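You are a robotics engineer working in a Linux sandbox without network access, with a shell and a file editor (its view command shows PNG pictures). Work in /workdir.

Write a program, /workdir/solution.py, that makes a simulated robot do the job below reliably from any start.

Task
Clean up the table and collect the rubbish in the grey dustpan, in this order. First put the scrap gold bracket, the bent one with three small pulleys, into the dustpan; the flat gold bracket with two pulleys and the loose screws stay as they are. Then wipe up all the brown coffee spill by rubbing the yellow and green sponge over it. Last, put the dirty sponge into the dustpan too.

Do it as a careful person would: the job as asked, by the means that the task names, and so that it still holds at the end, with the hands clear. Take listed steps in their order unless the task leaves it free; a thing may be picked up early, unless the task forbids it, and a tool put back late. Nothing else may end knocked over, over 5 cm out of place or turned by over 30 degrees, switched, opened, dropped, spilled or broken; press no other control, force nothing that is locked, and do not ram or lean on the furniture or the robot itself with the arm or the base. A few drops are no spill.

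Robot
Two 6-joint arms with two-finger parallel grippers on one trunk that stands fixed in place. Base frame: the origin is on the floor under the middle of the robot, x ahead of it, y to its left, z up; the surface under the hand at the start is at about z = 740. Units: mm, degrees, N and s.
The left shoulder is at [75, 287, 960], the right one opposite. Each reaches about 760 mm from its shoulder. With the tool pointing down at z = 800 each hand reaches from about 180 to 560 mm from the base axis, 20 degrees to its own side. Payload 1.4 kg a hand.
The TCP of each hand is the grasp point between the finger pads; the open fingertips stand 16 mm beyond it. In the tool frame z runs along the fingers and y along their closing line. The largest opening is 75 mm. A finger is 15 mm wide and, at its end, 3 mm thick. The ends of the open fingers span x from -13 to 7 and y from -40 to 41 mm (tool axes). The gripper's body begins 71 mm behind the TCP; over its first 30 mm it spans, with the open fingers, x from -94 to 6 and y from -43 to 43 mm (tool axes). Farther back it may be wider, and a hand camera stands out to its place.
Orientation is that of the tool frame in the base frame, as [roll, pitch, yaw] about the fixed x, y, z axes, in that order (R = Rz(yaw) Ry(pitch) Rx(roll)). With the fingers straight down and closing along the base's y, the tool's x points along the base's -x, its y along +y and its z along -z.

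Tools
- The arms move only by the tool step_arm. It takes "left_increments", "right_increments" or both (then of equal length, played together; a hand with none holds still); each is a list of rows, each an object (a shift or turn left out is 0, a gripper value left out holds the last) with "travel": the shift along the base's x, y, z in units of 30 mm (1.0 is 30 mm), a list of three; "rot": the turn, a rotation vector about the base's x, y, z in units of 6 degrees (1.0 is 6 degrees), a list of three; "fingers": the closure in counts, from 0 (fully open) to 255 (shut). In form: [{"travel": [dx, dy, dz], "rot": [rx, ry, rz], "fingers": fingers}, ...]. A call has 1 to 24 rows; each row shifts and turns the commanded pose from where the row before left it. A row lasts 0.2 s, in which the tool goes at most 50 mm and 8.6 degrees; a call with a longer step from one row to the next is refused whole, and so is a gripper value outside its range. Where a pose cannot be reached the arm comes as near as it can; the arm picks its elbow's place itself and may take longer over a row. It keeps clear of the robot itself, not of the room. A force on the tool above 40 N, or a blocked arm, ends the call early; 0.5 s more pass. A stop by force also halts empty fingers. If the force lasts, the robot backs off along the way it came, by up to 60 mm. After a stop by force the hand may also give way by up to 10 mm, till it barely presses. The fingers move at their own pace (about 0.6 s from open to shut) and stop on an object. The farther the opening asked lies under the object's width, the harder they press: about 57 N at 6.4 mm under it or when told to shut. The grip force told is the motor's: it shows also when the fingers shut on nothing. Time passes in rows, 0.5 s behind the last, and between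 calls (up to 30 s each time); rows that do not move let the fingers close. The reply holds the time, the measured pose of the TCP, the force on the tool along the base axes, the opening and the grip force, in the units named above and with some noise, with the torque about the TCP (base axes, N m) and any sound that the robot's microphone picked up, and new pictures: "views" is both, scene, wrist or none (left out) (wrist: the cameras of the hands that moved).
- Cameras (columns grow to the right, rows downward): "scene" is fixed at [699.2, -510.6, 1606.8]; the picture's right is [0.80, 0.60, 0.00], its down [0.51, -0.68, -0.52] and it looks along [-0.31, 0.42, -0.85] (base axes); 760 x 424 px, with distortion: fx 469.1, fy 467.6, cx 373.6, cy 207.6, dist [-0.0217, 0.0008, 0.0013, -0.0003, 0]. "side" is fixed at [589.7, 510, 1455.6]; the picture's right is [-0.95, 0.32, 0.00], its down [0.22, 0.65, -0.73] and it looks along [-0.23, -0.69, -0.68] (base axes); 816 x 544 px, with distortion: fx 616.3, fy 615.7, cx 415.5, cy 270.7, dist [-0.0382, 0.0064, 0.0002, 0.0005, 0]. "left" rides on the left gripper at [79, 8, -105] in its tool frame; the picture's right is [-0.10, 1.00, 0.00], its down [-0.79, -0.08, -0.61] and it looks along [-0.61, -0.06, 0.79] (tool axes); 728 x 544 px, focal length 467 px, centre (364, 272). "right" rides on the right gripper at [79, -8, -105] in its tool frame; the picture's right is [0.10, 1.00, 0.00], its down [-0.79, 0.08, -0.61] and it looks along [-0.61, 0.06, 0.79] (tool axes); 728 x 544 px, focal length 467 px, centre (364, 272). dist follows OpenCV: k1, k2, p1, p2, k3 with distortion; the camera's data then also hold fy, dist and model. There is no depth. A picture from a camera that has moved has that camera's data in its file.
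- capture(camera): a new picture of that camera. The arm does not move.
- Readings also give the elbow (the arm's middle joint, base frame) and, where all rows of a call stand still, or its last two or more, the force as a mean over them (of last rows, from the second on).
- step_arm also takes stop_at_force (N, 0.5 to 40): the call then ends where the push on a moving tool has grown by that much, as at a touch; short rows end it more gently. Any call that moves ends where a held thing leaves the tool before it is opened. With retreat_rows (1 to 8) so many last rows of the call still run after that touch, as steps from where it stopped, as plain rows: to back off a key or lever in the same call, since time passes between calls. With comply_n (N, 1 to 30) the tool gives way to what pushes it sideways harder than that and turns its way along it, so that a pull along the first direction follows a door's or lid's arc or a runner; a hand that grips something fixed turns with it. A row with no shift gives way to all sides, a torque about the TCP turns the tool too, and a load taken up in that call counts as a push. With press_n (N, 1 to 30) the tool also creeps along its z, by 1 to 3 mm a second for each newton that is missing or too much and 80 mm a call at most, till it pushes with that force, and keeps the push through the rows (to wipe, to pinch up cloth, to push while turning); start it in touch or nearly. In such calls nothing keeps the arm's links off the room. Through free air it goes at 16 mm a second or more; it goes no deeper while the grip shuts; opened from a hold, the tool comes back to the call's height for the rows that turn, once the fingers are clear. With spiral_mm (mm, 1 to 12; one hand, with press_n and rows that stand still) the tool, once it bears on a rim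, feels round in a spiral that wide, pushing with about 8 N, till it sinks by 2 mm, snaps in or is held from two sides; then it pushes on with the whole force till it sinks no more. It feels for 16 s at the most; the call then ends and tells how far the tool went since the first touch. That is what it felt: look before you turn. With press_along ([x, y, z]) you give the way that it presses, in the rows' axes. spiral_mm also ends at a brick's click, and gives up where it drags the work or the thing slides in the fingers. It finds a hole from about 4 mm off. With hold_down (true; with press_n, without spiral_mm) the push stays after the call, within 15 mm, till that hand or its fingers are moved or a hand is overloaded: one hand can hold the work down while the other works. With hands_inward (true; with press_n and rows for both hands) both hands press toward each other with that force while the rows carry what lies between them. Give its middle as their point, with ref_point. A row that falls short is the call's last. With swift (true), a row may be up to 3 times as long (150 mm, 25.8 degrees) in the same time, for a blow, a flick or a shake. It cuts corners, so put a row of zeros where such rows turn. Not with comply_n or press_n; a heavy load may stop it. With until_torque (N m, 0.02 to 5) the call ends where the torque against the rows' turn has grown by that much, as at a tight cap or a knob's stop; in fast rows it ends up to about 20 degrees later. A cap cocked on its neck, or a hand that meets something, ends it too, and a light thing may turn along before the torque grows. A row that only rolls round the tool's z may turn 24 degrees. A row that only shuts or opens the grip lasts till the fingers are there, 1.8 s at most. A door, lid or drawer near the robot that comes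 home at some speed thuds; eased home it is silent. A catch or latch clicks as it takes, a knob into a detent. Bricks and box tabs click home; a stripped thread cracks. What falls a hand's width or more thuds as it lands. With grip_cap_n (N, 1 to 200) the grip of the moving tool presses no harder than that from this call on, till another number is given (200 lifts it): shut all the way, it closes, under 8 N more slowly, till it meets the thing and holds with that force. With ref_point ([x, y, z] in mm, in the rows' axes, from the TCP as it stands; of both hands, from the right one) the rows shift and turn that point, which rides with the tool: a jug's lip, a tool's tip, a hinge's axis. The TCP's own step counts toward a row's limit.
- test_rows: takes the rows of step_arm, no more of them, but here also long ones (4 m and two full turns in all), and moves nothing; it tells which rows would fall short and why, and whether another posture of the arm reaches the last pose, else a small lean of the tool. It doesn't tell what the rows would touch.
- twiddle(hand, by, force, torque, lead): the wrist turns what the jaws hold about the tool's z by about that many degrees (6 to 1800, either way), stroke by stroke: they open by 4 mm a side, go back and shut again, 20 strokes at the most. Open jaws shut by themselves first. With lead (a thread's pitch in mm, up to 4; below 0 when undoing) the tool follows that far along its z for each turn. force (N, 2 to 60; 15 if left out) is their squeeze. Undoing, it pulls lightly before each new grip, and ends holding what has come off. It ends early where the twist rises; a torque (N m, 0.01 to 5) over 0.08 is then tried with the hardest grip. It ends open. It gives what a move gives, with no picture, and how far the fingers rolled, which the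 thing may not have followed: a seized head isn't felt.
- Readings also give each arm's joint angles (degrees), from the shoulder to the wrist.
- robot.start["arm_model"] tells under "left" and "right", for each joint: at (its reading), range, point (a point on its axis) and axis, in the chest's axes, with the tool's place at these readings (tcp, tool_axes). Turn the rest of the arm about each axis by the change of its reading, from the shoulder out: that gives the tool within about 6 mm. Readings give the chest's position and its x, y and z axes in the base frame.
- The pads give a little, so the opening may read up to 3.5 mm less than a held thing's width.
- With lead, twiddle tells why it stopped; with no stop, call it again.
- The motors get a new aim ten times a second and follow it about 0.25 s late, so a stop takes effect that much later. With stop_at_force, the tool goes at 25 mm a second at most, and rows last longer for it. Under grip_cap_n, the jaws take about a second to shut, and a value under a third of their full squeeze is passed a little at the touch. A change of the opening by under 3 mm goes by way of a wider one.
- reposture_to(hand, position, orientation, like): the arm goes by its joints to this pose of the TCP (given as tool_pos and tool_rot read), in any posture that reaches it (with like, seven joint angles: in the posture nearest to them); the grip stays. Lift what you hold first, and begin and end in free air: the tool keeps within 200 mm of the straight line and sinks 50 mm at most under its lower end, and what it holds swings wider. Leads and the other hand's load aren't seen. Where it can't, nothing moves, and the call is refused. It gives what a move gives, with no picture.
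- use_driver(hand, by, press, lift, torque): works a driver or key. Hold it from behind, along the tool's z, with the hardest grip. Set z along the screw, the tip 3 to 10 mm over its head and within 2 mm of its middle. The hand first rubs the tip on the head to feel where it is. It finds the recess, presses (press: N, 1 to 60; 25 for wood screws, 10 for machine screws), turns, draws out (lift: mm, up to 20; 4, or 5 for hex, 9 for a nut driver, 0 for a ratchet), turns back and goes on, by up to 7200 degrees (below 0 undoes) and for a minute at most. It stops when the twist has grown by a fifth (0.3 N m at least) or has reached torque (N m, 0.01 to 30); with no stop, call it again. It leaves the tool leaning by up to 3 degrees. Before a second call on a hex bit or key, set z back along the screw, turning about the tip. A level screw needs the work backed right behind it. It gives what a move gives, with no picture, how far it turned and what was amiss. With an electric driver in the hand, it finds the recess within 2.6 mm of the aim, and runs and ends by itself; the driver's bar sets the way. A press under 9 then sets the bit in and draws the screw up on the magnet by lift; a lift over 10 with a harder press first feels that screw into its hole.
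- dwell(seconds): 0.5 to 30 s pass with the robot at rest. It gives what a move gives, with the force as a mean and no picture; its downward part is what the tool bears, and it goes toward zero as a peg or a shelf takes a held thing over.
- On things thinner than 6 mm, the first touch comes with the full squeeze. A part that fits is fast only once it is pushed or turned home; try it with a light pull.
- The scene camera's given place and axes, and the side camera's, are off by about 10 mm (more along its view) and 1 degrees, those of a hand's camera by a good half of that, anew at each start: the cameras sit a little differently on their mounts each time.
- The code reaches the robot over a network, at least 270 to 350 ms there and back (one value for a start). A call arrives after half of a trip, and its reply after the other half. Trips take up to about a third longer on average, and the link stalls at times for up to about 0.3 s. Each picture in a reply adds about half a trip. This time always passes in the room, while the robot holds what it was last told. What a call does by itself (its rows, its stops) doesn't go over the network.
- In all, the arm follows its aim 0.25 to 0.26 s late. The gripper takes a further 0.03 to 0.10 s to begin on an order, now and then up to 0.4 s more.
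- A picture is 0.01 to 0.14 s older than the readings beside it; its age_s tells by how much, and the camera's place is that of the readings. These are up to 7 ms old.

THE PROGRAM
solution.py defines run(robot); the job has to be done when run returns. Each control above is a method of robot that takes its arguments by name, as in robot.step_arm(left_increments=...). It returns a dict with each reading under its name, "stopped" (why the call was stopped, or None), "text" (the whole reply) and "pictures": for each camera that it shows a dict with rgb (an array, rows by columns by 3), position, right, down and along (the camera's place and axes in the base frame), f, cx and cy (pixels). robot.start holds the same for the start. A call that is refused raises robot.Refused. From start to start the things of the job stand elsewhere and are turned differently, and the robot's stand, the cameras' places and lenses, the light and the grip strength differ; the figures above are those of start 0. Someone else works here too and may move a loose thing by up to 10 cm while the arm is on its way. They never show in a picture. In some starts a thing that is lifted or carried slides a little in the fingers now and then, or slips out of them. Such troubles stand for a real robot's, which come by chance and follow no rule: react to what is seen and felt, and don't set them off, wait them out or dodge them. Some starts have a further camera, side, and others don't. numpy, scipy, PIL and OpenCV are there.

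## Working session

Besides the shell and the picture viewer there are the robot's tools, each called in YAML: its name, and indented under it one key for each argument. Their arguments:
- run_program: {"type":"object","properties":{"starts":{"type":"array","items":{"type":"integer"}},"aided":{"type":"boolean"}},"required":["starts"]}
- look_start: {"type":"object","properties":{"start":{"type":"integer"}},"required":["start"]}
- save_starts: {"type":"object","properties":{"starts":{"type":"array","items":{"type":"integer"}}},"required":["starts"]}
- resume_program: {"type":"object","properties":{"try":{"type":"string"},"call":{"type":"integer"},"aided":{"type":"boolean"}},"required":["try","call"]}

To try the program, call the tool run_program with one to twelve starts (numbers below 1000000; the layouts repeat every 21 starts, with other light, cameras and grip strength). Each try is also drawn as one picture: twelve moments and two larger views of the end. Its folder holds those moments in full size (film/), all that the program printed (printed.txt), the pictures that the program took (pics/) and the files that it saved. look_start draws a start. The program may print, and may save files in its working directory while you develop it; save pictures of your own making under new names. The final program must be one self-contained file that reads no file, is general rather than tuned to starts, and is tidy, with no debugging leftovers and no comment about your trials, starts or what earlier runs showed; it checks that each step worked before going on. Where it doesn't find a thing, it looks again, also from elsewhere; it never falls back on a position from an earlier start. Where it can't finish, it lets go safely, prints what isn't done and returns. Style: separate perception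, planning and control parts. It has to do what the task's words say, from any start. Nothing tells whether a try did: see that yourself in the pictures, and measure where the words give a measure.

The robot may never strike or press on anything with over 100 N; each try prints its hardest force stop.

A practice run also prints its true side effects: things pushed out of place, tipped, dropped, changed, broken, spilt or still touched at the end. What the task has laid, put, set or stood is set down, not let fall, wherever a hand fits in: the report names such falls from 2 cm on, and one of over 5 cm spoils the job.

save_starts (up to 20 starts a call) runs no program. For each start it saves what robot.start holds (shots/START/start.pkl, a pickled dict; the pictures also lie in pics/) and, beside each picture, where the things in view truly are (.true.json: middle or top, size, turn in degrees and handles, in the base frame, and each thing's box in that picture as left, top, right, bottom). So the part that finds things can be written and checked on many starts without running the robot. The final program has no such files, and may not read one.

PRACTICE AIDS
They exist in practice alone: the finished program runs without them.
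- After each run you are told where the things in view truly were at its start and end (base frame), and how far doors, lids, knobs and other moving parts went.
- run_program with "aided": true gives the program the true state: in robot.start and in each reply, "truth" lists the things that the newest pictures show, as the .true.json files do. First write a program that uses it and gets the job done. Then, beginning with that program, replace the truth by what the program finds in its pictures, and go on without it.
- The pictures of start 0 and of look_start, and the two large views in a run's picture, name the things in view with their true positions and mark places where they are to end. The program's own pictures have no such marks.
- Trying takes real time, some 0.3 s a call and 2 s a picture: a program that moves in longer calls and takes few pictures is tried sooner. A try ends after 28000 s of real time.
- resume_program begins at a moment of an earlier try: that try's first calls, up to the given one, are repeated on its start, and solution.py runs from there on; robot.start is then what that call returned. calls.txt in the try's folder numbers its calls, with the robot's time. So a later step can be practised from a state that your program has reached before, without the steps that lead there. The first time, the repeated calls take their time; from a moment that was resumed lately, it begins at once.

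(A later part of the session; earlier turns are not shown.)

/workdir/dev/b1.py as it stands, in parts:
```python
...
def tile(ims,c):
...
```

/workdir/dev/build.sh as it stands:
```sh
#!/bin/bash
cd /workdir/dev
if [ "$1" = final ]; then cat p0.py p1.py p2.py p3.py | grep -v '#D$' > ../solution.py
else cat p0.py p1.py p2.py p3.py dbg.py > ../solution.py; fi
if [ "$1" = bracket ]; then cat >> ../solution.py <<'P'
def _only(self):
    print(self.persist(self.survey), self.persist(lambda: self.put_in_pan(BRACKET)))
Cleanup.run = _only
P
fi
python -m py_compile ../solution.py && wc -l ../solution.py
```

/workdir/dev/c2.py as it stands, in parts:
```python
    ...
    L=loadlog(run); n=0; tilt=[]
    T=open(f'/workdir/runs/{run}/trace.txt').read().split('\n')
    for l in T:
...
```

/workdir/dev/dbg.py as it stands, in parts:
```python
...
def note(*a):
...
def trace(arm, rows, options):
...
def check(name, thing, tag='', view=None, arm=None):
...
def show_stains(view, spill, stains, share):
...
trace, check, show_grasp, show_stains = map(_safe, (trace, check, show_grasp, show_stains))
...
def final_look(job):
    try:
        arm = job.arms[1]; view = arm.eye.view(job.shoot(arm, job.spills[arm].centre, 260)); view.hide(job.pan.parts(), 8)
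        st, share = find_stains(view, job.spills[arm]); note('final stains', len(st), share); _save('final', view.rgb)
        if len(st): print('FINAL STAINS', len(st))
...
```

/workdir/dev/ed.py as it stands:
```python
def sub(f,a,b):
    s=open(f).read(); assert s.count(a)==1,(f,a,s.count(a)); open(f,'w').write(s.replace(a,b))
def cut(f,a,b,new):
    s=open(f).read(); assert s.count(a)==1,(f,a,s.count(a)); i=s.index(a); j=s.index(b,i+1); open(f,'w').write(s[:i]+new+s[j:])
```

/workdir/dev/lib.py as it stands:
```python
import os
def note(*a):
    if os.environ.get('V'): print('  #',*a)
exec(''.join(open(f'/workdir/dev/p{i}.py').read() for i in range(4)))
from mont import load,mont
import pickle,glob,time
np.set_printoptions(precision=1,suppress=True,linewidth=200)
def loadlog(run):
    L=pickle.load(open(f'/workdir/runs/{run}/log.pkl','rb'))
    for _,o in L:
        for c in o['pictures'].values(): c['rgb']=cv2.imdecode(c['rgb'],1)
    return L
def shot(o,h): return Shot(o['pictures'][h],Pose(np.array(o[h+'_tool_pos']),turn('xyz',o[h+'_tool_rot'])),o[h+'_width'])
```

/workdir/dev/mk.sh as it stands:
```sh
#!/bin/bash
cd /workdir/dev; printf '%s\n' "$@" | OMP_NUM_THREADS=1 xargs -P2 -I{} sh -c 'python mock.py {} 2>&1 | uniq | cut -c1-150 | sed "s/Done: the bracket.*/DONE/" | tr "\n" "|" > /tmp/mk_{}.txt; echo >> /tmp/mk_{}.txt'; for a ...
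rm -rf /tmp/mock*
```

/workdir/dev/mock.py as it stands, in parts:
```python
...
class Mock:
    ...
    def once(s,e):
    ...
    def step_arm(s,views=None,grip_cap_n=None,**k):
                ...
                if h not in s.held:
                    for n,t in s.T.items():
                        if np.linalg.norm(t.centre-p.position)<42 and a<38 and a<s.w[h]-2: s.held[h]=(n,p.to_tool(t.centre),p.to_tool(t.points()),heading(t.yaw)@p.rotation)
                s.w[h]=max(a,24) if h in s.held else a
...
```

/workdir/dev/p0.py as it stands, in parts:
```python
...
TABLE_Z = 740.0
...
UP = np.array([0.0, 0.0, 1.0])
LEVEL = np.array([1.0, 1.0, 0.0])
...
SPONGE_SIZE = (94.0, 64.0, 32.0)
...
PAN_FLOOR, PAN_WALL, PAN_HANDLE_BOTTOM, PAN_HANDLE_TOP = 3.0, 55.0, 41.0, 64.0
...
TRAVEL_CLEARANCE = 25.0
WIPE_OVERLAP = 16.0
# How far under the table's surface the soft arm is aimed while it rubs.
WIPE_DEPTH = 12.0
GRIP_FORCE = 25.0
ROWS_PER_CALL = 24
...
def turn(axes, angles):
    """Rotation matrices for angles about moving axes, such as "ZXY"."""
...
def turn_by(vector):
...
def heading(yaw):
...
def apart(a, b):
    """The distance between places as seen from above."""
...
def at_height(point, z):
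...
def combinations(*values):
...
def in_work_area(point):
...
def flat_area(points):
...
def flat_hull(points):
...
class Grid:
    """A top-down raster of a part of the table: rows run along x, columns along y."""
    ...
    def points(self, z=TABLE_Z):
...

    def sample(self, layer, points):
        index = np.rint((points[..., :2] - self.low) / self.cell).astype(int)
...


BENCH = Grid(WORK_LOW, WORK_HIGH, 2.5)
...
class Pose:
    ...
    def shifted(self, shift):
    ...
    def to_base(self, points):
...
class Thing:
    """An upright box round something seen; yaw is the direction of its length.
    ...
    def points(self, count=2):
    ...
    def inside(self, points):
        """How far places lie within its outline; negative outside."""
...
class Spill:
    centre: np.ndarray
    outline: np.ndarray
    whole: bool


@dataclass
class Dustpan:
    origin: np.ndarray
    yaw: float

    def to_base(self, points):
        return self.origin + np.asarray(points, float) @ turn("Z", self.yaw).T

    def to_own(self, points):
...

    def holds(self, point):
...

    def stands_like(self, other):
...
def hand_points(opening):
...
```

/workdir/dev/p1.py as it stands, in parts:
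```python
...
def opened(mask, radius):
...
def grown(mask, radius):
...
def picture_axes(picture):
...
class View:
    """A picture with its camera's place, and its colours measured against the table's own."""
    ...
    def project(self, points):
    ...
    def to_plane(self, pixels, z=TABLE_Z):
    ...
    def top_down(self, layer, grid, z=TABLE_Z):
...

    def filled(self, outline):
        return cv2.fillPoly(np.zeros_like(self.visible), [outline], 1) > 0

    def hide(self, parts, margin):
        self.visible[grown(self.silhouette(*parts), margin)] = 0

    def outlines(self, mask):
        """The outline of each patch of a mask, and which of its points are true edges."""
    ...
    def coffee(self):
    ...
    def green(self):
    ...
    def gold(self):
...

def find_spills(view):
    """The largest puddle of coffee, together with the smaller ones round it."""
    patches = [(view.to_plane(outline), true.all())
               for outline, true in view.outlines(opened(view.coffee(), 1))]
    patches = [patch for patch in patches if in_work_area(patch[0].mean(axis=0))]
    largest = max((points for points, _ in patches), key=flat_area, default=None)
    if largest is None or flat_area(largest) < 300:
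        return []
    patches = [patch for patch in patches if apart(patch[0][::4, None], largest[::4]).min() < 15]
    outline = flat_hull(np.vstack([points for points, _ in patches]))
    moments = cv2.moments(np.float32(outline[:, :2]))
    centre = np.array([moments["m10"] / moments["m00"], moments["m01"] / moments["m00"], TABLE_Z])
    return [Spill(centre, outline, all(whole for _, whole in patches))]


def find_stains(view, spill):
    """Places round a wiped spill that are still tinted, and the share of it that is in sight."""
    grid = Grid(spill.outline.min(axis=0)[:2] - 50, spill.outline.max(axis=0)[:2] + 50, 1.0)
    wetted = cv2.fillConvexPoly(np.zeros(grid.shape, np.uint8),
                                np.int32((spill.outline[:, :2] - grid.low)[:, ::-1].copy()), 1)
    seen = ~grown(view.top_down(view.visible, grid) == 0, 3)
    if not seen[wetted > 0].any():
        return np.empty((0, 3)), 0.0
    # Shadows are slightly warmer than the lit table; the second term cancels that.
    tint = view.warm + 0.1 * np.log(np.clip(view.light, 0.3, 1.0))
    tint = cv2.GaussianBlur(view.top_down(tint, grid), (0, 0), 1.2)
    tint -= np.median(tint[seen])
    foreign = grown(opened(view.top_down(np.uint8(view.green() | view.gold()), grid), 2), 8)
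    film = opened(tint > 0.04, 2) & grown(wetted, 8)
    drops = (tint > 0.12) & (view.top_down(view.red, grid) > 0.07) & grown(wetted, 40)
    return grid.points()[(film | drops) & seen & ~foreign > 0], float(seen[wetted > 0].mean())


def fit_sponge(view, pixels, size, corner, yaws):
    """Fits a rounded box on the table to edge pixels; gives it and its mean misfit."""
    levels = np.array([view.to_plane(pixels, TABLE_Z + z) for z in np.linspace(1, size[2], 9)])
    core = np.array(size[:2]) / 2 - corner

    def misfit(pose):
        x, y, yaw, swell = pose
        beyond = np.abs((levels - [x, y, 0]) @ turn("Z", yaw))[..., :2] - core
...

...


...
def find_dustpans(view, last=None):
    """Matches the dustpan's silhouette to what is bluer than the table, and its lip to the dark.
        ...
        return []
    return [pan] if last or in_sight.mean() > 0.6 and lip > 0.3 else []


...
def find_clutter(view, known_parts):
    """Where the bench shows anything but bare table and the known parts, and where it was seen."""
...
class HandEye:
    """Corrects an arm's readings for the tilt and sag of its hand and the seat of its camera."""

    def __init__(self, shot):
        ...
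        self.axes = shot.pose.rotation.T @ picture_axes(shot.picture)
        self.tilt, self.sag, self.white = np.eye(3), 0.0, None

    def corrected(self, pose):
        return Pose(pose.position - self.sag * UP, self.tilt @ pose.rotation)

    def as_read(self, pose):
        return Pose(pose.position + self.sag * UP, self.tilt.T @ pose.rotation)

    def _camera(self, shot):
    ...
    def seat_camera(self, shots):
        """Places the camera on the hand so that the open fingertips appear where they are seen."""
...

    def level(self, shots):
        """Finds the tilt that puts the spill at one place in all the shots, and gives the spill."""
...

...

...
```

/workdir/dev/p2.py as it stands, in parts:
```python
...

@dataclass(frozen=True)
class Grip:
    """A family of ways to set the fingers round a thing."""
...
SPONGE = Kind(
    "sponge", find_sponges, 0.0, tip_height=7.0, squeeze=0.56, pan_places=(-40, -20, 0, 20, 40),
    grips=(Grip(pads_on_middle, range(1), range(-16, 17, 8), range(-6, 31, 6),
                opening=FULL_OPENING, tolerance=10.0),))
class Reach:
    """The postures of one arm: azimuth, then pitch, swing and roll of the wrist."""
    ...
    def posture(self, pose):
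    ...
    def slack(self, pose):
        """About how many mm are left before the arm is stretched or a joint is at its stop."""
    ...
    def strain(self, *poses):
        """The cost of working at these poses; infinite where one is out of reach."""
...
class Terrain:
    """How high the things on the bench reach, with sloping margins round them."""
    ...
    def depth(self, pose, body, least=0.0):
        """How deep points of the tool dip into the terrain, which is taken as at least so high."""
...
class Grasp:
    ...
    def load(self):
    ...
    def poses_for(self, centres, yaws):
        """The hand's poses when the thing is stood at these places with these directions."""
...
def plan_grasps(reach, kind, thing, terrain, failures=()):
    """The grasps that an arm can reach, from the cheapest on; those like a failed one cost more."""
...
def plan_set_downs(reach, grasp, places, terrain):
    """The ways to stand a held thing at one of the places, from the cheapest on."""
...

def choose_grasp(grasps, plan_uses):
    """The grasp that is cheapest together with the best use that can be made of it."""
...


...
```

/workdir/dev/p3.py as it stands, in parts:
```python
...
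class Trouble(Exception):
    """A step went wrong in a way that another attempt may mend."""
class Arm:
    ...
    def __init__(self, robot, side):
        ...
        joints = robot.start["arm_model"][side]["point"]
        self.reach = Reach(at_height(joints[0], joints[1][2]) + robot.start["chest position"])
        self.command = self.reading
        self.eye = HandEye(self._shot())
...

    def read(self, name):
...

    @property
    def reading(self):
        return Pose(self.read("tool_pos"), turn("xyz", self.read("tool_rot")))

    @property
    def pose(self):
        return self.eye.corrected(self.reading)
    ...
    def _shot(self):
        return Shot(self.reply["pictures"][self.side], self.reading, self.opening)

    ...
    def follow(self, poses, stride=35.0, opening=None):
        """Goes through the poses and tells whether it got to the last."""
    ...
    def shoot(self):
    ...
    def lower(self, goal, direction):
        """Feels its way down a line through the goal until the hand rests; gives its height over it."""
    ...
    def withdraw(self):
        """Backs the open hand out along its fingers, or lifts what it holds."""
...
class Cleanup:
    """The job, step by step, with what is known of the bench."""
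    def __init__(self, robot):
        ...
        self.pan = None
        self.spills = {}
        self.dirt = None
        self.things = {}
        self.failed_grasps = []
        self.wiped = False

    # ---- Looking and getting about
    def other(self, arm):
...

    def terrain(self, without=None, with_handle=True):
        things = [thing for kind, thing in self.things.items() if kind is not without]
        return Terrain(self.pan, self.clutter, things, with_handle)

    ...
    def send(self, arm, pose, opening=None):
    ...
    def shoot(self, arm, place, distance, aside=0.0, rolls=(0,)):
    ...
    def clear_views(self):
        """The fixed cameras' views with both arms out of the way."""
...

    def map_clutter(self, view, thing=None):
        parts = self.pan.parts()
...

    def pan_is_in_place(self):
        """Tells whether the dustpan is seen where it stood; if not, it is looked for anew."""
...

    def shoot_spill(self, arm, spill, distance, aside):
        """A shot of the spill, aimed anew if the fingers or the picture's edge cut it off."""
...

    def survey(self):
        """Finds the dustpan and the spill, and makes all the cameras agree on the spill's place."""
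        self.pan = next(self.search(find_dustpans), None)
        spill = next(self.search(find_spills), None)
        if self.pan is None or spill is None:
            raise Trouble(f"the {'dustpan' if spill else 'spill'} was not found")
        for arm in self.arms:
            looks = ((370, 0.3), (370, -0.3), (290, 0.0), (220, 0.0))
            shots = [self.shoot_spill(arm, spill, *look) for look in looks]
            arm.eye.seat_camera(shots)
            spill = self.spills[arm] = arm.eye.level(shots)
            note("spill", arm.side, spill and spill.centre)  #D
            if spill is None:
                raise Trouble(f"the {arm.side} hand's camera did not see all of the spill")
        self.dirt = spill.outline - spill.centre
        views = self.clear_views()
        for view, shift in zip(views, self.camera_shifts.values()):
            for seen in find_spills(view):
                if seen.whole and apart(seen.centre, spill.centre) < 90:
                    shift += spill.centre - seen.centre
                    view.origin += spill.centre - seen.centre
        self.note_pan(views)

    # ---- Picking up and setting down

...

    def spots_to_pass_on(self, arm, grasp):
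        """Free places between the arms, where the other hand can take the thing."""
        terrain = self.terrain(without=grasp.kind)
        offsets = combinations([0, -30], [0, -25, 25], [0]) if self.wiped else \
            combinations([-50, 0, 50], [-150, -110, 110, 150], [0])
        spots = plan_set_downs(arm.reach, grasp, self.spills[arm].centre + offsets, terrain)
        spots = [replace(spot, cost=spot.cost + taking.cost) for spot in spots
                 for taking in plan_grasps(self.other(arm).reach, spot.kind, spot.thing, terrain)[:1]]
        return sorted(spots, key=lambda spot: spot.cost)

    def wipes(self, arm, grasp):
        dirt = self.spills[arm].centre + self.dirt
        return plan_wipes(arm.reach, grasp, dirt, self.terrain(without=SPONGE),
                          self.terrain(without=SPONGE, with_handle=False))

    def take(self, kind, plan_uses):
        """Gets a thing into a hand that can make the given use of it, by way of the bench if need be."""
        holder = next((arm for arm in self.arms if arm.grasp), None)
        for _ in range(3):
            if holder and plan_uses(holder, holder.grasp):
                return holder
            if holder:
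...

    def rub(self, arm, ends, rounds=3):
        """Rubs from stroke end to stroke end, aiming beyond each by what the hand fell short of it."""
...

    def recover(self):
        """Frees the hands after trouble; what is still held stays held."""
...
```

```bash
cd /workdir/dev; cat > e7.py <<'E'
from ed import *
# ---- geometry
sub('p0.py','''    def sample(self, layer, points):''','''    def filled(self, outline):
        corners = np.rint((outline[:, :2] - self.low) / self.cell)[:, ::-1]
        return cv2.fillConvexPoly(np.zeros(self.shape, np.uint8), corners.astype(np.int32, "C"), 1) > 0

    def sample(self, layer, points):''')
sub('p0.py','''    outline: np.ndarray
    whole: bool
''','''    outline: np.ndarray

    def surroundings(self, radius):
        return Grid(self.centre[:2] - radius, self.centre[:2] + radius + 0.5, 1.0)
''')
sub('p0.py','''    origin: np.ndarray
    yaw: float

''','''    origin: np.ndarray
    yaw: float
    certainty: float = 0.0

''')
sub('p0.py','''WIPE_OVERLAP = 16.0
''','''WIPE_OVERLAP = 16.0
# The gap left to the dustpan's handle; it narrows with each pass that leaves coffee under it.
HANDLE_GAPS = (18.0, 8.0, -2.0, -12.0, -20.0)
''')
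# ---- perception
cut('p1.py','def find_spills(view):','def fit_sponge','''def find_spills(view):
    """The largest puddle of coffee with the smaller ones round it, if all of them are in sight."""
    patches = [(view.to_plane(outline), true.all())
               for outline, true in view.outlines(opened(view.coffee(), 1))]
    patches = [patch for patch in patches if in_work_area(patch[0].mean(axis=0))]
    largest = max((points for points, _ in patches), key=flat_area, default=None)
    if largest is None or flat_area(largest) < 1000:
        return []
    patches = [patch for patch in patches if apart(patch[0][::4, None], largest[::4]).min() < 15]
    outline = flat_hull(np.vstack([points for points, _ in patches]))
    moments = cv2.moments(np.float32(outline[:, :2]))
    centre = np.array([moments["m10"] / moments["m00"], moments["m01"] / moments["m00"], TABLE_Z])
    return [Spill(centre, outline)] if all(whole for _, whole in patches) else []


def follow_spill(view, spill):
    """Where the middle of a known spill appears, though other things may hide half of it."""
    grid = spill.surroundings(160)
    bare = (view.warm > -0.04) & (view.warm < 0.15) & ~view.green()
    evidence = np.float32(np.select([view.coffee(), bare], [1, -1]) * view.visible)
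    pattern = cv2.GaussianBlur(np.float32(grid.filled(spill.outline)), (0, 0), 4)
    match = cv2.filter2D(view.top_down(evidence, grid), -1, pattern / pattern.sum(),
                         borderType=cv2.BORDER_CONSTANT)
    note("match", match.max())  #D
    return grid.points().reshape(-1, 3)[match.argmax()] if match.max() > 0.25 else None


def find_stains(view, spill):
    """Places round a wiped spill that are still tinted, and the share of it that is in sight."""
    grid = spill.surroundings(100)
    wetted = grid.filled(spill.outline)
    seen = ~grown(view.top_down(view.visible, grid) == 0, 3)
    if not seen[wetted].any():
        return np.empty((0, 3)), 0.0
    # Shadows are slightly warmer than the lit table; the second term cancels that.
    tint = view.warm + 0.1 * np.log(np.clip(view.light, 0.3, 1.0))
    tint = cv2.GaussianBlur(view.top_down(tint, grid), (0, 0), 1.2)
    tint -= np.median(tint[seen])
    foreign = grown(opened(view.top_down(np.uint8(view.green() | view.gold()), grid), 2), 8)
    film = opened(tint > 0.04, 2) & grown(wetted, 8)
    drops = (tint > 0.12) & (view.top_down(view.red, grid) > 0.07) & grown(wetted, 40)
    stains = grid.points()[(film | drops) & seen & ~foreign > 0]
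    return stains if len(stains) >= 4 else stains[:0], float(np.mean((seen & (tint > -0.08))[wetted]))


''')
sub('p1.py','''    return [pan] if last or in_sight.mean() > 0.6 and lip > 0.3 else []''','''    pan.certainty = in_sight.mean() * (body + lip / 2)
    return [pan] if last or in_sight.mean() > 0.6 and lip > 0.3 else []''')
sub('p1.py','''    """Corrects an arm's readings for the tilt and sag of its hand and the seat of its camera."""''',
'''    """Corrects an arm's readings for its hand's tilt, shift and sag and its camera's seat."""''')
sub('p1.py','''        self.tilt, self.sag, self.white = np.eye(3), 0.0, None''','''        self.tilt, self.shift, self.sag, self.white = np.eye(3), np.zeros(3), 0.0, None''')
sub('p1.py','pose.position - self.sag * UP,','pose.position + self.shift - self.sag * UP,')
sub('p1.py','pose.position + self.sag * UP,','pose.position - self.shift + self.sag * UP,')
s=open('p1.py').read(); s=s[:s.index('    def level(self, shots):')]+'''    def level(self, shots, spill):
        """Finds the tilt and shift that put the spill at its place in all the shots, if it can."""
        views = [(shot, self.view(shot)) for shot in shots]
        sightings = [(shot, view, view.project(centre)) for shot, view in views
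                     if (centre := follow_spill(view, spill)) is not None]
        if len(sightings) < 3:
            return False

        def places(tilt):
            self.tilt = turn_by(tilt)
            for shot, view, _ in sightings:
                view.origin, view.axes = self._camera(shot)
            return np.array([view.to_plane(pixel) for _, view, pixel in sightings])

        def scatter(tilt):
            return np.append((places(tilt) - places(tilt).mean(axis=0)) / 2.0, tilt / 6.0)

        fit = least_squares(scatter, np.full(3, 0.1))
        self.shift = self.shift + spill.centre - places(fit.x)[-1]
        note("tilt", fit.x, "shift", self.shift, fit.fun[:-3].reshape(-1, 3)[:, :2].ravel() * 2)  #D
        return True


'''
open('p1.py','w').write(s)
# ---- planning
cut('p2.py','''@dataclass
class Wipe:''','def choose_grasp','''def free_places(terrain, near):
    """The roomiest places on the bench round a place, on the robot's side of it."""
    places = near + combinations(range(-90, 1, 30), range(-150, 151, 25), [0])
    room = np.array([radius * heading(yaw) for radius in (25, 55) for yaw in range(0, 360, 20)])
    crowding = BENCH.sample(terrain.heights, places[:, None] + room).max(axis=1)
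    return places[np.argsort(crowding + 0.05 * apart(places, near))[:8]]


def kept_off(places, body, obstacle, side, gap):
    """The places, moved to one side as far as a body round them needs to clear an obstacle."""
    limit = np.max(obstacle @ side) + gap - np.min(body @ side)
    return places + np.multiply.outer(np.maximum(limit - places @ side, 0), side)


def plan_zigzags(grasp, yaw, dirt, pan, gap):
    """For each side of the dustpan's handle, where the sponge comes down and where it turns back.

    The sponge fits under the handle, but it cannot be lowered or lifted there.
    """
    axes = turn("Z", yaw)
    low, high = np.min(dirt @ axes, axis=0), np.max(dirt @ axes, axis=0)
    span = np.maximum((high - low - grasp.thing.size) / 2 + WIPE_OVERLAP, [12, 25, 0])
    zigzag = ((low + high) / 2 + combinations([-1, 0, 1], [-1, 1], [0]) * span) @ axes.T
    pose, handle = grasp.poses_for(np.zeros(3), yaw), pan.parts()[1]
    hand = pose.to_base(hand_points(grasp.squeezed))
    hand = hand[hand[:, 2] < TABLE_Z + PAN_HANDLE_TOP + 12]
    loaded = np.vstack([hand, pose.to_base(grasp.load())])
    # Brushed from the side the handle swings a little; pushed on its end it would shift the pan.
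    for side, way_in in ((0, 0), (180, 180), (90, 180), (270, 180)):
        ends = kept_off(zigzag, hand, handle, heading(pan.yaw + side),
                        max(gap, 4) if side == way_in else gap)
        if apart(ends, zigzag).min() < SPONGE_SIZE[0]:
            entry = kept_off(ends.mean(axis=0), loaded, handle, heading(pan.yaw + way_in), 30)
            yield np.vstack([entry, ends])


@dataclass
class Wipe:
    entry: Pose
    stroke_ends: Pose
    cost: float


def plan_wipe(reach, grasp, yaw, zigzag, dirt, ground):
    """Shortens a zigzag's strokes until they are in reach and clear of what lies on the bench."""
    hub = zigzag[1:].mean(axis=0)
    options = hub + np.multiply.outer(np.linspace(0, 1, 9), zigzag - hub)
    poses = grasp.poses_for(options.reshape(-1, 3), np.full(options.size // 3, yaw))
    strains = reach.strain(poses.shifted(-WIPE_DEPTH * UP)).reshape(options.shape[:2])
    depths = np.maximum(ground.depth(poses, hand_points(grasp.squeezed)),
                        ground.depth(poses, grasp.load()) - 1).reshape(strains.shape)
    free = np.logical_and.accumulate(np.isfinite(strains) & (depths <= 0))
    if not free[-1, 0]:
        return None
    chosen = free.sum(axis=0) - 1, np.arange(len(zigzag))
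    overlap = np.max([Thing(end, yaw, grasp.thing.size).inside(dirt)
                      for end in options[chosen][1:]], axis=0)
    missed = np.clip(WIPE_OVERLAP - overlap, 0, 2 * WIPE_OVERLAP)
    poses = grasp.poses_for(options[chosen], np.full(len(zigzag), yaw))
    roll = np.abs(reach.posture(poses)[3]).mean()
    cost = missed.max() + 5 * missed.mean() + strains[chosen].max() + 0.02 * roll
    return Wipe(poses[0], poses[1:], cost)


def plan_wipes(reach, grasp, dirt, pan, gap, ground):
    """Zigzags that carry the sponge out over the dirt, from the cheapest on."""
    yaws = grasp.thing.yaw + np.arange(-180, 180, 15)
    slacks = reach.slack(grasp.poses_for(dirt.mean(axis=0), yaws))
    wipes = [plan_wipe(reach, grasp, yaw, zigzag, dirt, ground)
             for yaw in yaws[slacks > -20] for zigzag in plan_zigzags(grasp, yaw, dirt, pan, gap)]
    return sorted(filter(None, wipes), key=lambda wipe: wipe.cost)


''')
# ---- control
sub('p3.py','''        self.reach = Reach(at_height(joints[0], joints[1][2]) + robot.start["chest position"])
''','''        self.shoulder = at_height(joints[0], joints[1][2]) + robot.start["chest position"]
''')
sub('p3.py','''    @property
    def reading(self):''','''    @property
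    def reach(self):
        return Reach(self.shoulder + self.eye.shift)

    @property
    def reading(self):''')
sub('p3.py','''        self.spills = {}
''','''        self.spill = None
''')
sub('p3.py','''        self.wiped = False
''','''        self.wiping_passes = 0
''')
cut('p3.py','    def map_clutter(','    def pan_is_in_place','''    def map_clutter(self, view, thing):
        body, handle, lip = self.pan.parts()
        handle = np.vstack([handle + 12 * heading(yaw) for yaw in range(0, 360, 45)])
        parts = [body, handle, lip, 1.3 * self.spill.outline - 0.3 * self.spill.centre,
                 replace(thing, size=np.add(thing.size, [6, 4, 0])).points()]
        clutter, seen = find_clutter(view, parts)
        near = seen & (apart(BENCH.xy, view.origin) < 1.7 * (view.origin[2] - TABLE_Z))
        self.clutter[near] = clutter[near]

    def note_pan(self, views):
        """Takes the dustpan's place from these views; what lies in it goes along."""
        pans = [pan for view in views for pan in find_dustpans(view)]
        if pans:
            best = max(pans, key=lambda pan: pan.certainty)
            alike = [pan.origin for pan in pans if pan.stands_like(best)]
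            before, self.pan = self.pan, replace(best, origin=np.mean(alike, axis=0))
            for thing in self.things.values():
                if before.holds(thing.centre):
                    thing.centre = self.pan.to_base(before.to_own(thing.centre))
        check("pan", self.pan)  #D

''')
cut('p3.py','    def shoot_spill(','    # ---- Picking up','''    def survey(self):
        """Finds the dustpan and the spill, and makes all the cameras agree on the spill's place."""
        self.pan = next(self.search(find_dustpans), None)
        self.spill = self.spill or next(self.search(find_spills), None)
        if self.pan is None or self.spill is None:
            raise Trouble(f"the {'dustpan' if self.spill else 'spill'} was not found")
        self.dirt = BENCH.points()[BENCH.filled(self.spill.outline)]
        for arm in self.arms:
            looks = ((370, 0.3), (370, -0.3), (290, 0.0), (220, 0.0))
            shots = [self.shoot(arm, self.spill.centre, *look) for look in looks]
            arm.eye.seat_camera(shots)
            if not arm.eye.level(shots, self.spill):
                self.spill = None
                raise Trouble(f"the {arm.side} hand's camera did not see the spill")
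        views = self.clear_views()
        for view, shift in zip(views, self.camera_shifts.values()):
            centre = follow_spill(view, self.spill)
            if centre is not None:
                shift += self.spill.centre - centre
                view.origin += self.spill.centre - centre
        self.note_pan(views)

''')
cut('p3.py','    def spots_to_pass_on(','    def take(','''    def spots_to_pass_on(self, arm, grasp):
        """Free, dry places between the arms, where the other hand can take the thing."""
        terrain = self.terrain(without=grasp.kind)
        wet = BENCH.filled(self.spill.outline) & (len(self.dirt) > 0)
        places = free_places(self.terrain(without=grasp.kind, avoided=wet), self.spill.centre)
        spots = [replace(spot, cost=spot.cost + taking.cost)
                 for spot in plan_set_downs(arm.reach, grasp, places, terrain)
                 for taking in plan_grasps(self.other(arm).reach, spot.kind, spot.thing, terrain)[:1]]
        return sorted(spots, key=lambda spot: spot.cost)

    def spots_aside(self, arm, grasp):
        """Places that leave the other hand room to look at the spill."""
        place = self.spill.centre + [0, np.copysign(240, arm.shoulder[1]), 0]
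        return plan_set_downs(arm.reach, grasp, place[None], self.terrain())

    def wipes(self, arm, grasp):
        gap = HANDLE_GAPS[min(self.wiping_passes, len(HANDLE_GAPS) - 1)]
        ground = self.terrain(without=SPONGE, with_handle=False)
        return plan_wipes(arm.reach, grasp, self.dirt, self.pan, gap, ground)

''')
sub('p3.py','''    def terrain(self, without=None, with_handle=True):''','''    def terrain(self, without=None, with_handle=True, avoided=False):''')
sub('p3.py','Terrain(self.pan, self.clutter, things','Terrain(self.pan, self.clutter | avoided, things')
cut('p3.py','    def rub(','    def recover(','''    def rub(self, arm, wipe, rounds=3):
        """Rubs from stroke end to stroke end, aiming beyond each by what the hand fell short of it."""
        self.send(arm, wipe.entry)
        self.check_load(arm)
        height = arm.lower(wipe.entry, -UP)
        note("rub touch", height)  #D
        if abs(height) > 14:
            self.put_back(arm)
            raise Trouble("the sponge has shifted in the fingers")
        ends, press = wipe.stroke_ends, (height - WIPE_DEPTH) * UP
        leads = np.tile(press, (len(ends.position), 1))
        try:
            for index in list(range(len(leads))) * rounds:
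                arm.follow([ends[index].shifted(leads[index])], stride=20.0)
                leads[index] += 0.9 * (ends[index].position - arm.pose.position) * LEVEL
                leads[index, :2] = leads[index, :2].clip(-28, 28)
                note("stroke", index, arm.pose.position - ends[index].position)  #D
        finally:
            arm.follow([wipe.entry.shifted(height * UP)], stride=20.0)
        arm.withdraw()

    def stains(self, arm):
        """What a hand's camera still finds of the spill, from more sides if some of it is hidden."""
        found = []
        for aside in (0.0, 0.35, -0.35):
            view = arm.eye.view(self.shoot(arm, self.spill.centre, 260, aside))
            view.hide(self.pan.parts() + self.other(arm).parts(), 8)
            stains, in_sight = find_stains(view, self.spill)
            show_stains(view, self.spill, stains, in_sight)  #D
            found.append(stains[::1 + len(stains) // 300])
            if in_sight > 0.97:
                break
        return np.vstack(found)

    def wipe(self):
        arm = self.take(SPONGE, self.wipes)
        wipe = self.wipes(arm, arm.grasp)[0]
        note("wipe", wipe.cost, "entry", wipe.entry.position, wipe.stroke_ends.position[:, :2].ravel(), arm.reach.posture(wipe.entry))  #D
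        self.rub(arm, wipe)
        self.wiping_passes += 1
        self.carry(arm, self.spots_aside)
        self.pan_is_in_place()
        self.dirt = self.stains(self.other(arm))
        if len(self.dirt):
            raise Trouble("some coffee is left on the table")

''')
sub('dbg.py','job.shoot(arm, job.spills[arm].centre','job.shoot(arm, job.spill.centre')
sub('dbg.py','find_stains(view, job.spills[arm])','find_stains(view, job.spill)')
E
python e7.py; cat > s2.py <<'E'
from lib import *
import sys,re
for run in sys.argv[1:]:
    L=loadlog(run)
    class R: start=L[0][1]
    J=Cleanup(R); old=[l.split(']')[0][6:] for l in open(f'/workdir/runs/{run}/trace.txt') if l.startswith('# tilt')]
    out=[]
    for n in ('side','scene'):
        c=R.start['pictures'][n]; v=View(c,c['position'],picture_axes(c)); v.hide([p for a in J.arms for p in a.parts()],2); sp=find_spills(v)
        if not sp: out.append(n+' none'); continue
        for arm in Cleanup(R).arms:
            h=arm.side; S=[shot(o,h) for k,o in L[1:] if h in o['pictures']][:4]; arm.eye.seat_camera(S); M=[]
            import lib; lib.note=lambda *a: M.append(a)
            ok=arm.eye.level(S,sp[0]); out.append(f"{h[0]} {Rotation.from_matrix(arm.eye.tilt).as_rotvec(degrees=True)} m{min(a[1] for a in M if a[0]=='match'):.2f} r{np.abs(M[-1][-1]).max():.0f}")
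    print(run,re.sub(' +',' ',' '.join(old[:2])+' || '+' '.join(out)))
E
python s2.py 023_start{58,59,60,61,62} 022_start{52,53,54,55,56} 015_start{43,44,46,47} 018_start18
```

```text
023_start58  [-2.4 2. 2.9 [-1.5 0.4 0.5 || l [-2.4 2. 3.1] m0.83 r0 r [-1.6 0.6 0.7] m0.61 r4 l [-2.4 1.8 3.1] m0.84 r1 r [-1.8 0.6 0.8] m0.62 r4
023_start59  [ 1.5 -1.3 -1. [3. 9.9 3.3 || l [ 1.6 -1.2 -1. ] m0.84 r3 r [1.6 2.3 0.3] m0.07 r5 l [ 1.4 -1.3 -0.7] m0.80 r3 r [ 1.9 1.7 -0.2] m0.07 r5
023_start60  [0.3 0.9 2. [-2.6 -0.8 -1.4 || l [0.4 0.8 2.1] m0.87 r5 r [-2.8 -0.8 -1.2] m0.63 r1 l [0.4 0.8 2.1] m0.90 r5 r [-2.9 -0.5 -0.9] m0.64 r1
023_start61  [-2.1 0.8 3.9 [-1. 3.4 -1.7 || l [-2.1 0.9 4.1] m0.88 r1 r [-1.1 4.1 -1.2] m0.83 r7 l [-2.2 0.7 4.1] m0.73 r1 r [-1. 3.6 -1.5] m0.76 r8
023_start62  [-2.1 0.2 1. [-0.5 0.6 -2.2 || l [-2.1 0.1 1.2] m0.82 r1 r [-0.6 0.5 -2.3] m0.68 r2 l [-2.4 0.1 1.1] m0.86 r1 r [-0.8 0.6 -2.3] m0.70 r2
022_start52  [-1.5 0.2 3.2 [ 0.6 -2.1 -2. || l [-1.5 0.1 3.2] m0.79 r1 r [ 0.6 -2.1 -2. ] m0.70 r6 l [-1.5 0.1 3.2] m0.75 r1 r [ 0.5 -2.1 -2.1] m0.65 r6
022_start53  [-1.8 2.2 4.4 [ 0.4 -2. 2.7 || l [-1.5 1.3 5.4] m0.82 r3 r [ 0.2 -1.9 2.7] m0.66 r7 l [-1.5 1.4 5.1] m0.80 r3 r [ 0.2 -1.9 2.9] m0.64 r7
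022_start54  [ 0.5 -0.9 -1.3 [ 2. 1.2 -3.4 || side none l [ 0.4 -0.9 -1.1] m0.81 r2 r [ 2. 1.3 -3.2] m0.49 r3
022_start55  [-2.1 2.7 0.9 [-0.6 -0.8 0.3 || l [-2.2 2.6 1.2] m0.83 r3 r [-0.8 -0.7 0.5] m0.59 r1 l [-2.2 2.7 1.3] m0.85 r3 r [-0.8 -0.7 0.4] m0.61 r1
022_start56  [-2.1 2.9 3.9 [ 0.1 1.2 -0.5 || l [-2.1 2.9 4.1] m0.84 r4 r [ 0.1 1.5 -0.4] m0.79 r5 l [-2.1 2.9 4.1] m0.88 r4 r [-0.2 1.5 -0.4] m0.82 r5
015_start43  [-0.8 -1.1 0.7 [-1.8 -2.1 2.6 || l [-1.2 -1.9 1.1] m0.78 r4 r [-2. -2.1 2.8] m0.69 r3 l [-1.2 -2.2 0.8] m0.78 r4 r [-2. -1.9 2.9] m0.69 r3
015_start44  [ 2.7 -2.7 -1.2 [ 2. 1. -1.1 || l [ 2.7 -2.9 -1.1] m0.77 r1 r [ 2.1 1.1 -1.1] m0.65 r3 l [ 2.6 -2.7 -0.9] m0.79 r0 r [ 1.9 1. -0.9] m0.66 r3
015_start46  [-1.1 2.3 2. [-2.5 -1.8 2.1 || l [-1.3 2.2 2.2] m0.82 r2 r [-2.8 -1.7 2.4] m0.77 r1 l [-1.3 2.4 2.3] m0.84 r2 r [-2.9 -1.6 2.2] m0.79 r1
015_start47  [ 1.9 -0.1 -1. [-0.3 0.9 -0.4 || l [ 1.6 0.1 -0.8] m0.85 r7 r [-0.4 1.1 -0.4] m0.79 r1 l [ 1.6 -0.1 -0.7] m0.90 r7 r [-0.4 1.1 -0.4] m0.84 r1
018_start18  [0. 1.4 2.5 [-2.4 -2.4 -1.6 || l [0.1 1.2 2.9] m0.90 r4 r [-2.9 -2.3 -1.6] m0.66 r1 l [-0.2 1.5 2.7] m0.87 r4 r [-2.7 -2.3 -1.4] m0.64 r0
```

```bash
cd /workdir/dev; cat > s3.py <<'E'
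from lib import *
import sys
ims=[]
for run,h in (('023_start59','right'),('023_start61','right'),('022_start55','right'),('023_start60','left')):
    L=loadlog(run)
    class R: start=L[0][1]
    J=Cleanup(R); arm=J.arms[h=='right']
    S=[shot(o,h) for k,o in L[1:] if h in o['pictures']][:4]
    arm.eye.seat_camera(S); v=arm.eye.view(S[3])
    w=cv2.applyColorMap(np.uint8(np.clip((cv2.GaussianBlur(v.warm,(0,0),2)+.2)/.4*255,0,255)),cv2.COLORMAP_JET)
    ims.append(np.vstack([S[3].picture['rgb'][...,::-1],w]))
cv2.imwrite('pics/a.png',cv2.resize(np.hstack(ims),None,fx=.5,fy=.5))
E
python s3.py
```

```text
(no output)
```

View /workdir/dev/pics/a.png

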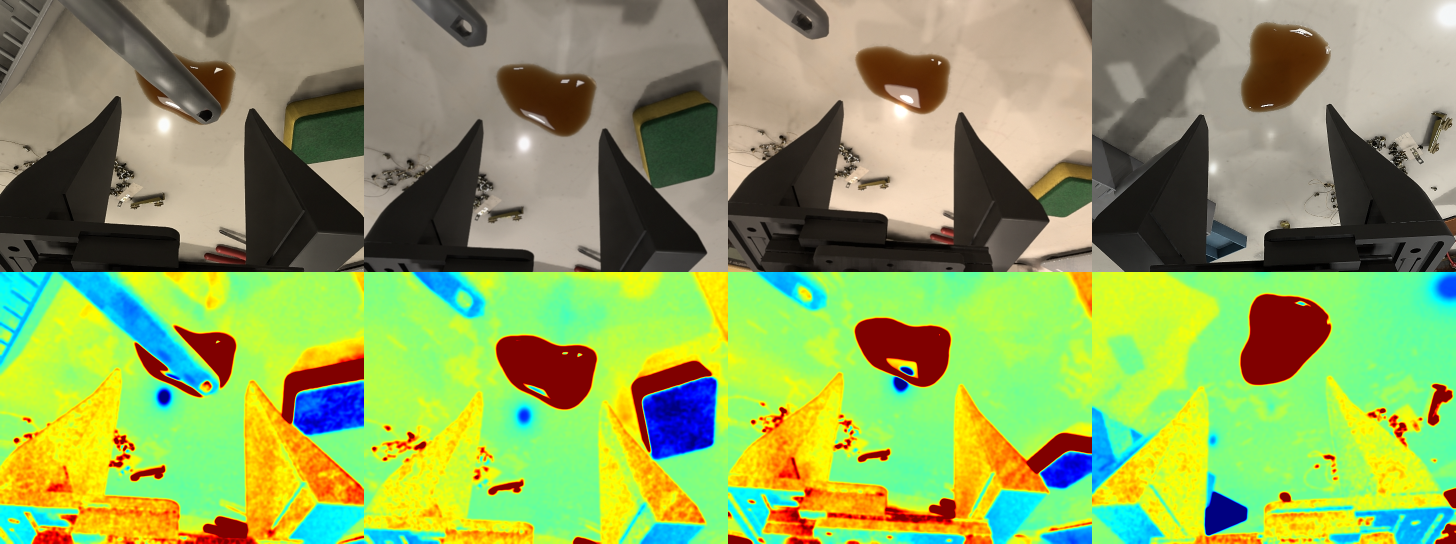

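```bash
cd /workdir/dev; python - <<'E'
from ed import *
cut('p1.py','def follow_spill(','def find_stains','''def follow_spill(view, spill):
    """Where the middle of a known spill appears, though other things may hide most of it."""
    grid = spill.surroundings(160)
    coffee = view.top_down(view.coffee() & view.visible, grid)
    warm = cv2.GaussianBlur(view.top_down(view.warm, grid), (0, 0), 1)
    bare = opened((warm > -0.03) & (warm < 0.2) & view.top_down(view.visible, grid), 4)
    pattern = cv2.GaussianBlur(np.float32(grid.filled(spill.outline)), (0, 0), 3)
    wet, dry = (cv2.filter2D(np.float32(mask), -1, pattern / pattern.sum(),
                             borderType=cv2.BORDER_CONSTANT).ravel() for mask in (coffee, bare))
    best = np.argmax(wet - dry)
    note("match", wet[best], dry[best])  #D
    return grid.points().reshape(-1, 3)[best] if wet[best] > 0.15 else None


''')
E
python s2.py 023_start{58,59,60,61} 022_start{54,55}; V=1 python - <<'E'
from lib import *
L=loadlog('023_start59')
class R: start=L[0][1]
J=Cleanup(R); c=R.start['pictures']['side']; sp=find_spills(View(c,c['position'],picture_axes(c)))[0]; arm=J.arms[1]; h='right'
S=[shot(o,h) for k,o in L[1:] if h in o['pictures']]; arm.eye.seat_camera(S[:4]); arm.eye.level(S[:4],sp); print(sp.centre,follow_spill(arm.eye.view(S[-1]),sp))
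for n in ('side','scene'):
    for k,o in L:
        if n in o['pictures'] and k<27: c=o['pictures'][n]; print(n,k,follow_spill(View(c,c['position'],picture_axes(c)),sp))
E
```

```text
023_start58  [-2.4 2. 2.9 [-1.5 0.4 0.5 || l [-2.4 2. 3.1] m0.90 r0 r [-1.5 0.4 0.8] m0.75 r4 l [-2.4 1.8 3.1] m0.91 r1 r [-1.5 0.5 0.7] m0.75 r4
023_start59  [ 1.5 -1.3 -1. [3. 9.9 3.3 || l [ 1.6 -1.2 -1. ] m0.92 r3 r [0.7 3.7 0.3] m0.28 r6 l [ 1.7 -1.1 -1. ] m0.89 r3 r [ 0.4 3.9 -0.1] m0.28 r7
023_start60  [0.3 0.9 2. [-2.6 -0.8 -1.4 || l [0.3 0.8 1.9] m0.93 r5 r [-2.8 -0.8 -1.2] m0.78 r1 l [0.4 0.8 2.1] m0.95 r5 r [-2.9 -0.8 -1.3] m0.79 r1
023_start61  [-2.1 0.8 3.9 [-1. 3.4 -1.7 || l [-2.2 0.9 4.2] m0.94 r1 r [-0.8 4. -1.2] m0.88 r7 l [-2.2 0.7 4.1] m0.85 r1 r [-0.8 3.5 -1.6] m0.85 r8
022_start54  [ 0.5 -0.9 -1.3 [ 2. 1.2 -3.4 || side none l [ 0.4 -0.9 -1.1] m0.89 r2 r [ 2.2 1.3 -3.5] m0.66 r3
022_start55  [-2.1 2.7 0.9 [-0.6 -0.8 0.3 || l [-2.2 2.5 1.2] m0.90 r3 r [-0.6 -0.7 0.4] m0.75 r1 l [-2.1 2.8 1.3] m0.91 r3 r [-0.8 -0.7 0.5] m0.76 r1
  # tips [[234.1 191.5]
 [504.5 215.5]]
  # mount [-4.5 -1.  -0.1]
  # match 0.9442035 0.009414329
  # match 0.95896417 0.0041518467
  # match 0.8523559 0.0040628137
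  # match 0.27834684 0.09523316
  # tilt [0.7 3.7 0.3] shift [ -1.6 -21.6   0. ] [ 4.7 -3.4 -3.1  5.9  0.3 -0.7 -1.9 -1.8]
  # match 0.47779334 0.27223188
[463.6  23.7 740. ] [457.6  29.7 740. ]
  # match 0.91965854 0.023570536
side 0 [463.6  23.7 740. ]
  # match 0.9185822 0.023737585
side 1 [463.6  23.7 740. ]
  # match 0.91702676 0.02392467
side 2 [463.6  23.7 740. ]
  # match 0.7043938 0.017095178
side 22 [464.6  23.7 740. ]
  # match 0.7036466 0.017549241
side 24 [464.6  23.7 740. ]
  # match 0.93784744 0.020189773
scene 0 [465.6   8.7 740. ]
  # match 0.9512356 0.0143219745
scene 23 [465.6   7.7 740. ]
```

```bash
cd /workdir/dev; python - <<'E'
from ed import *
sub('mock.py',"""            for n,t in s.T.items():
                if h not in s.held and""","""            if h=='right' and p.position[2]<880 and s.once('panNear'): s.pan.origin[1]+=100
            for n,t in s.T.items():
                if h not in s.held and""")
E
./build.sh; ./mk.sh 19 17:panNear 19:panNear 3:panNear 10 20 15 13:panNear
```

```text
1743 ../solution.py
== 19|DONE|  calls 205 dirt 0 {'B': ([42., 66.]), 'S': ([ 45., -22.])} fall {'B': 5, 'S': 5} panhits 0 unused set() 31s|
== 17:panNear|TROUBLE some coffee is left on the table|DONE|  calls 289 dirt 0 {'B': ([45., 55.]), 'S': ([ 47., -41.])} fall {'B': 5, 'S': 5} panhits 0 unused set() 35s|
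== 19:panNear|TROUBLE some coffee is left on the table|DONE|  calls 296 dirt 0 {'B': ([43., 55.]), 'S': ([ 26., -41.])} fall {'B': 5, 'S': 5} panhits 100 unused set() 30s|
== 3:panNear|TROUBLE some coffee is left on the table|DONE|  calls 331 dirt 0 {'B': ([46., 58.]), 'S': ([ 46., -40.])} fall {'B': 5, 'S': 5} panhits 51 unused set() 36s|
== 10|DONE|  calls 203 dirt 0 {'B': ([ 44., -57.]), 'S': ([46., 40.])} fall {'B': 5, 'S': 5} panhits 0 unused set() 20s|
== 20|DONE|  calls 207 dirt 0 {'B': ([45., 58.]), 'S': ([ 49., -39.])} fall {'B': 5, 'S': 5} panhits 0 unused set() 20s|
== 15|DONE|  calls 189 dirt 0 {'B': ([ 45., -58.]), 'S': ([45., 39.])} fall {'B': 5, 'S': 5} panhits 0 unused set() 17s|
== 13:panNear|TROUBLE some coffee is left on the table|DONE|  calls 330 dirt 0 {'B': ([ 43., -56.]), 'S': ([44., 38.])} fall {'B': 5, 'S': 5} panhits 66 unused set() 24s|
```

```bash
cd /workdir/dev; python mock.py 19:panNear >/dev/null; grep -h 'PANHIT\|# wipe\|rub touch\|TROUBLE\|check pan' /tmp/mock*/trace.txt | sed 's/  */ /g' | awk '/PANHIT/{n++; if(n%8!=1) next} {print}' | cut -c1-220; rm -rf /tmp/mock*
```

```text
# check pan (array([ 395., -132., 740.]), 270, array(0), True)
# wipe 82.16 entry [441. 108. 769.] [441. -16. 441. 53. 441. -17. 441. 52. 441. -18. 441. 51.] [-23. 8. -6. 17.]
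# rub touch 0.19
# TROUBLE some coffee is left on the table
# wipe 105.94 entry [388. 120. 769.] [407. 70. 360. 70. 411. 70. 364. 70. 415. 70. 369. 70.] [-25. 8. 7. 94.]
# rub touch 0.0
# TROUBLE some coffee is left on the table
# wipe 70.07 entry [421. 108. 769.] [421. -15. 421. 35. 421. -16. 421. 33. 421. -18. 421. 32.] [-24. 8. -6. 19.]
# rub touch 0.19
# PANHIT [419. 57. 769.] [ 8. -33. -20.] 11.37
# PANHIT [419. 19. 769.] [ 8. -33. -20.] 11.37
# PANHIT [419. -16. 769.] [ 8. -33. -20.] 11.37
# PANHIT [419. 20. 769.] [ 8. -33. -20.] 11.37
# PANHIT [419. 18. 769.] [ 8. -33. -20.] 11.37
# PANHIT [419. -13. 769.] [ 8. -33. -20.] 11.37
# PANHIT [419. 19. 769.] [ 8. -33. -20.] 11.37
# PANHIT [419. 53. 769.] [ 8. -33. -20.] 11.37
# TROUBLE some coffee is left on the table
# wipe 13.21 entry [353. 147. 769.] [353. 49. 353. 10. 353. 42. 353. 3. 353. 34. 353. -5.] [ -33. -9. -3. -108.]
# rub touch 0.25
# PANHIT [351. 20. 769.] [ 8. 38. -33.] 8.56
# PANHIT [351. 12. 769.] [ 8. 38. -33.] 8.56
# PANHIT [351. -3. 769.] [ 8. 38. -33.] 8.56
# PANHIT [351. 24. 769.] [ 8. 38. -33.] 8.56
# PANHIT [351. 54. 769.] [ 8. 38. -33.] 8.56
```

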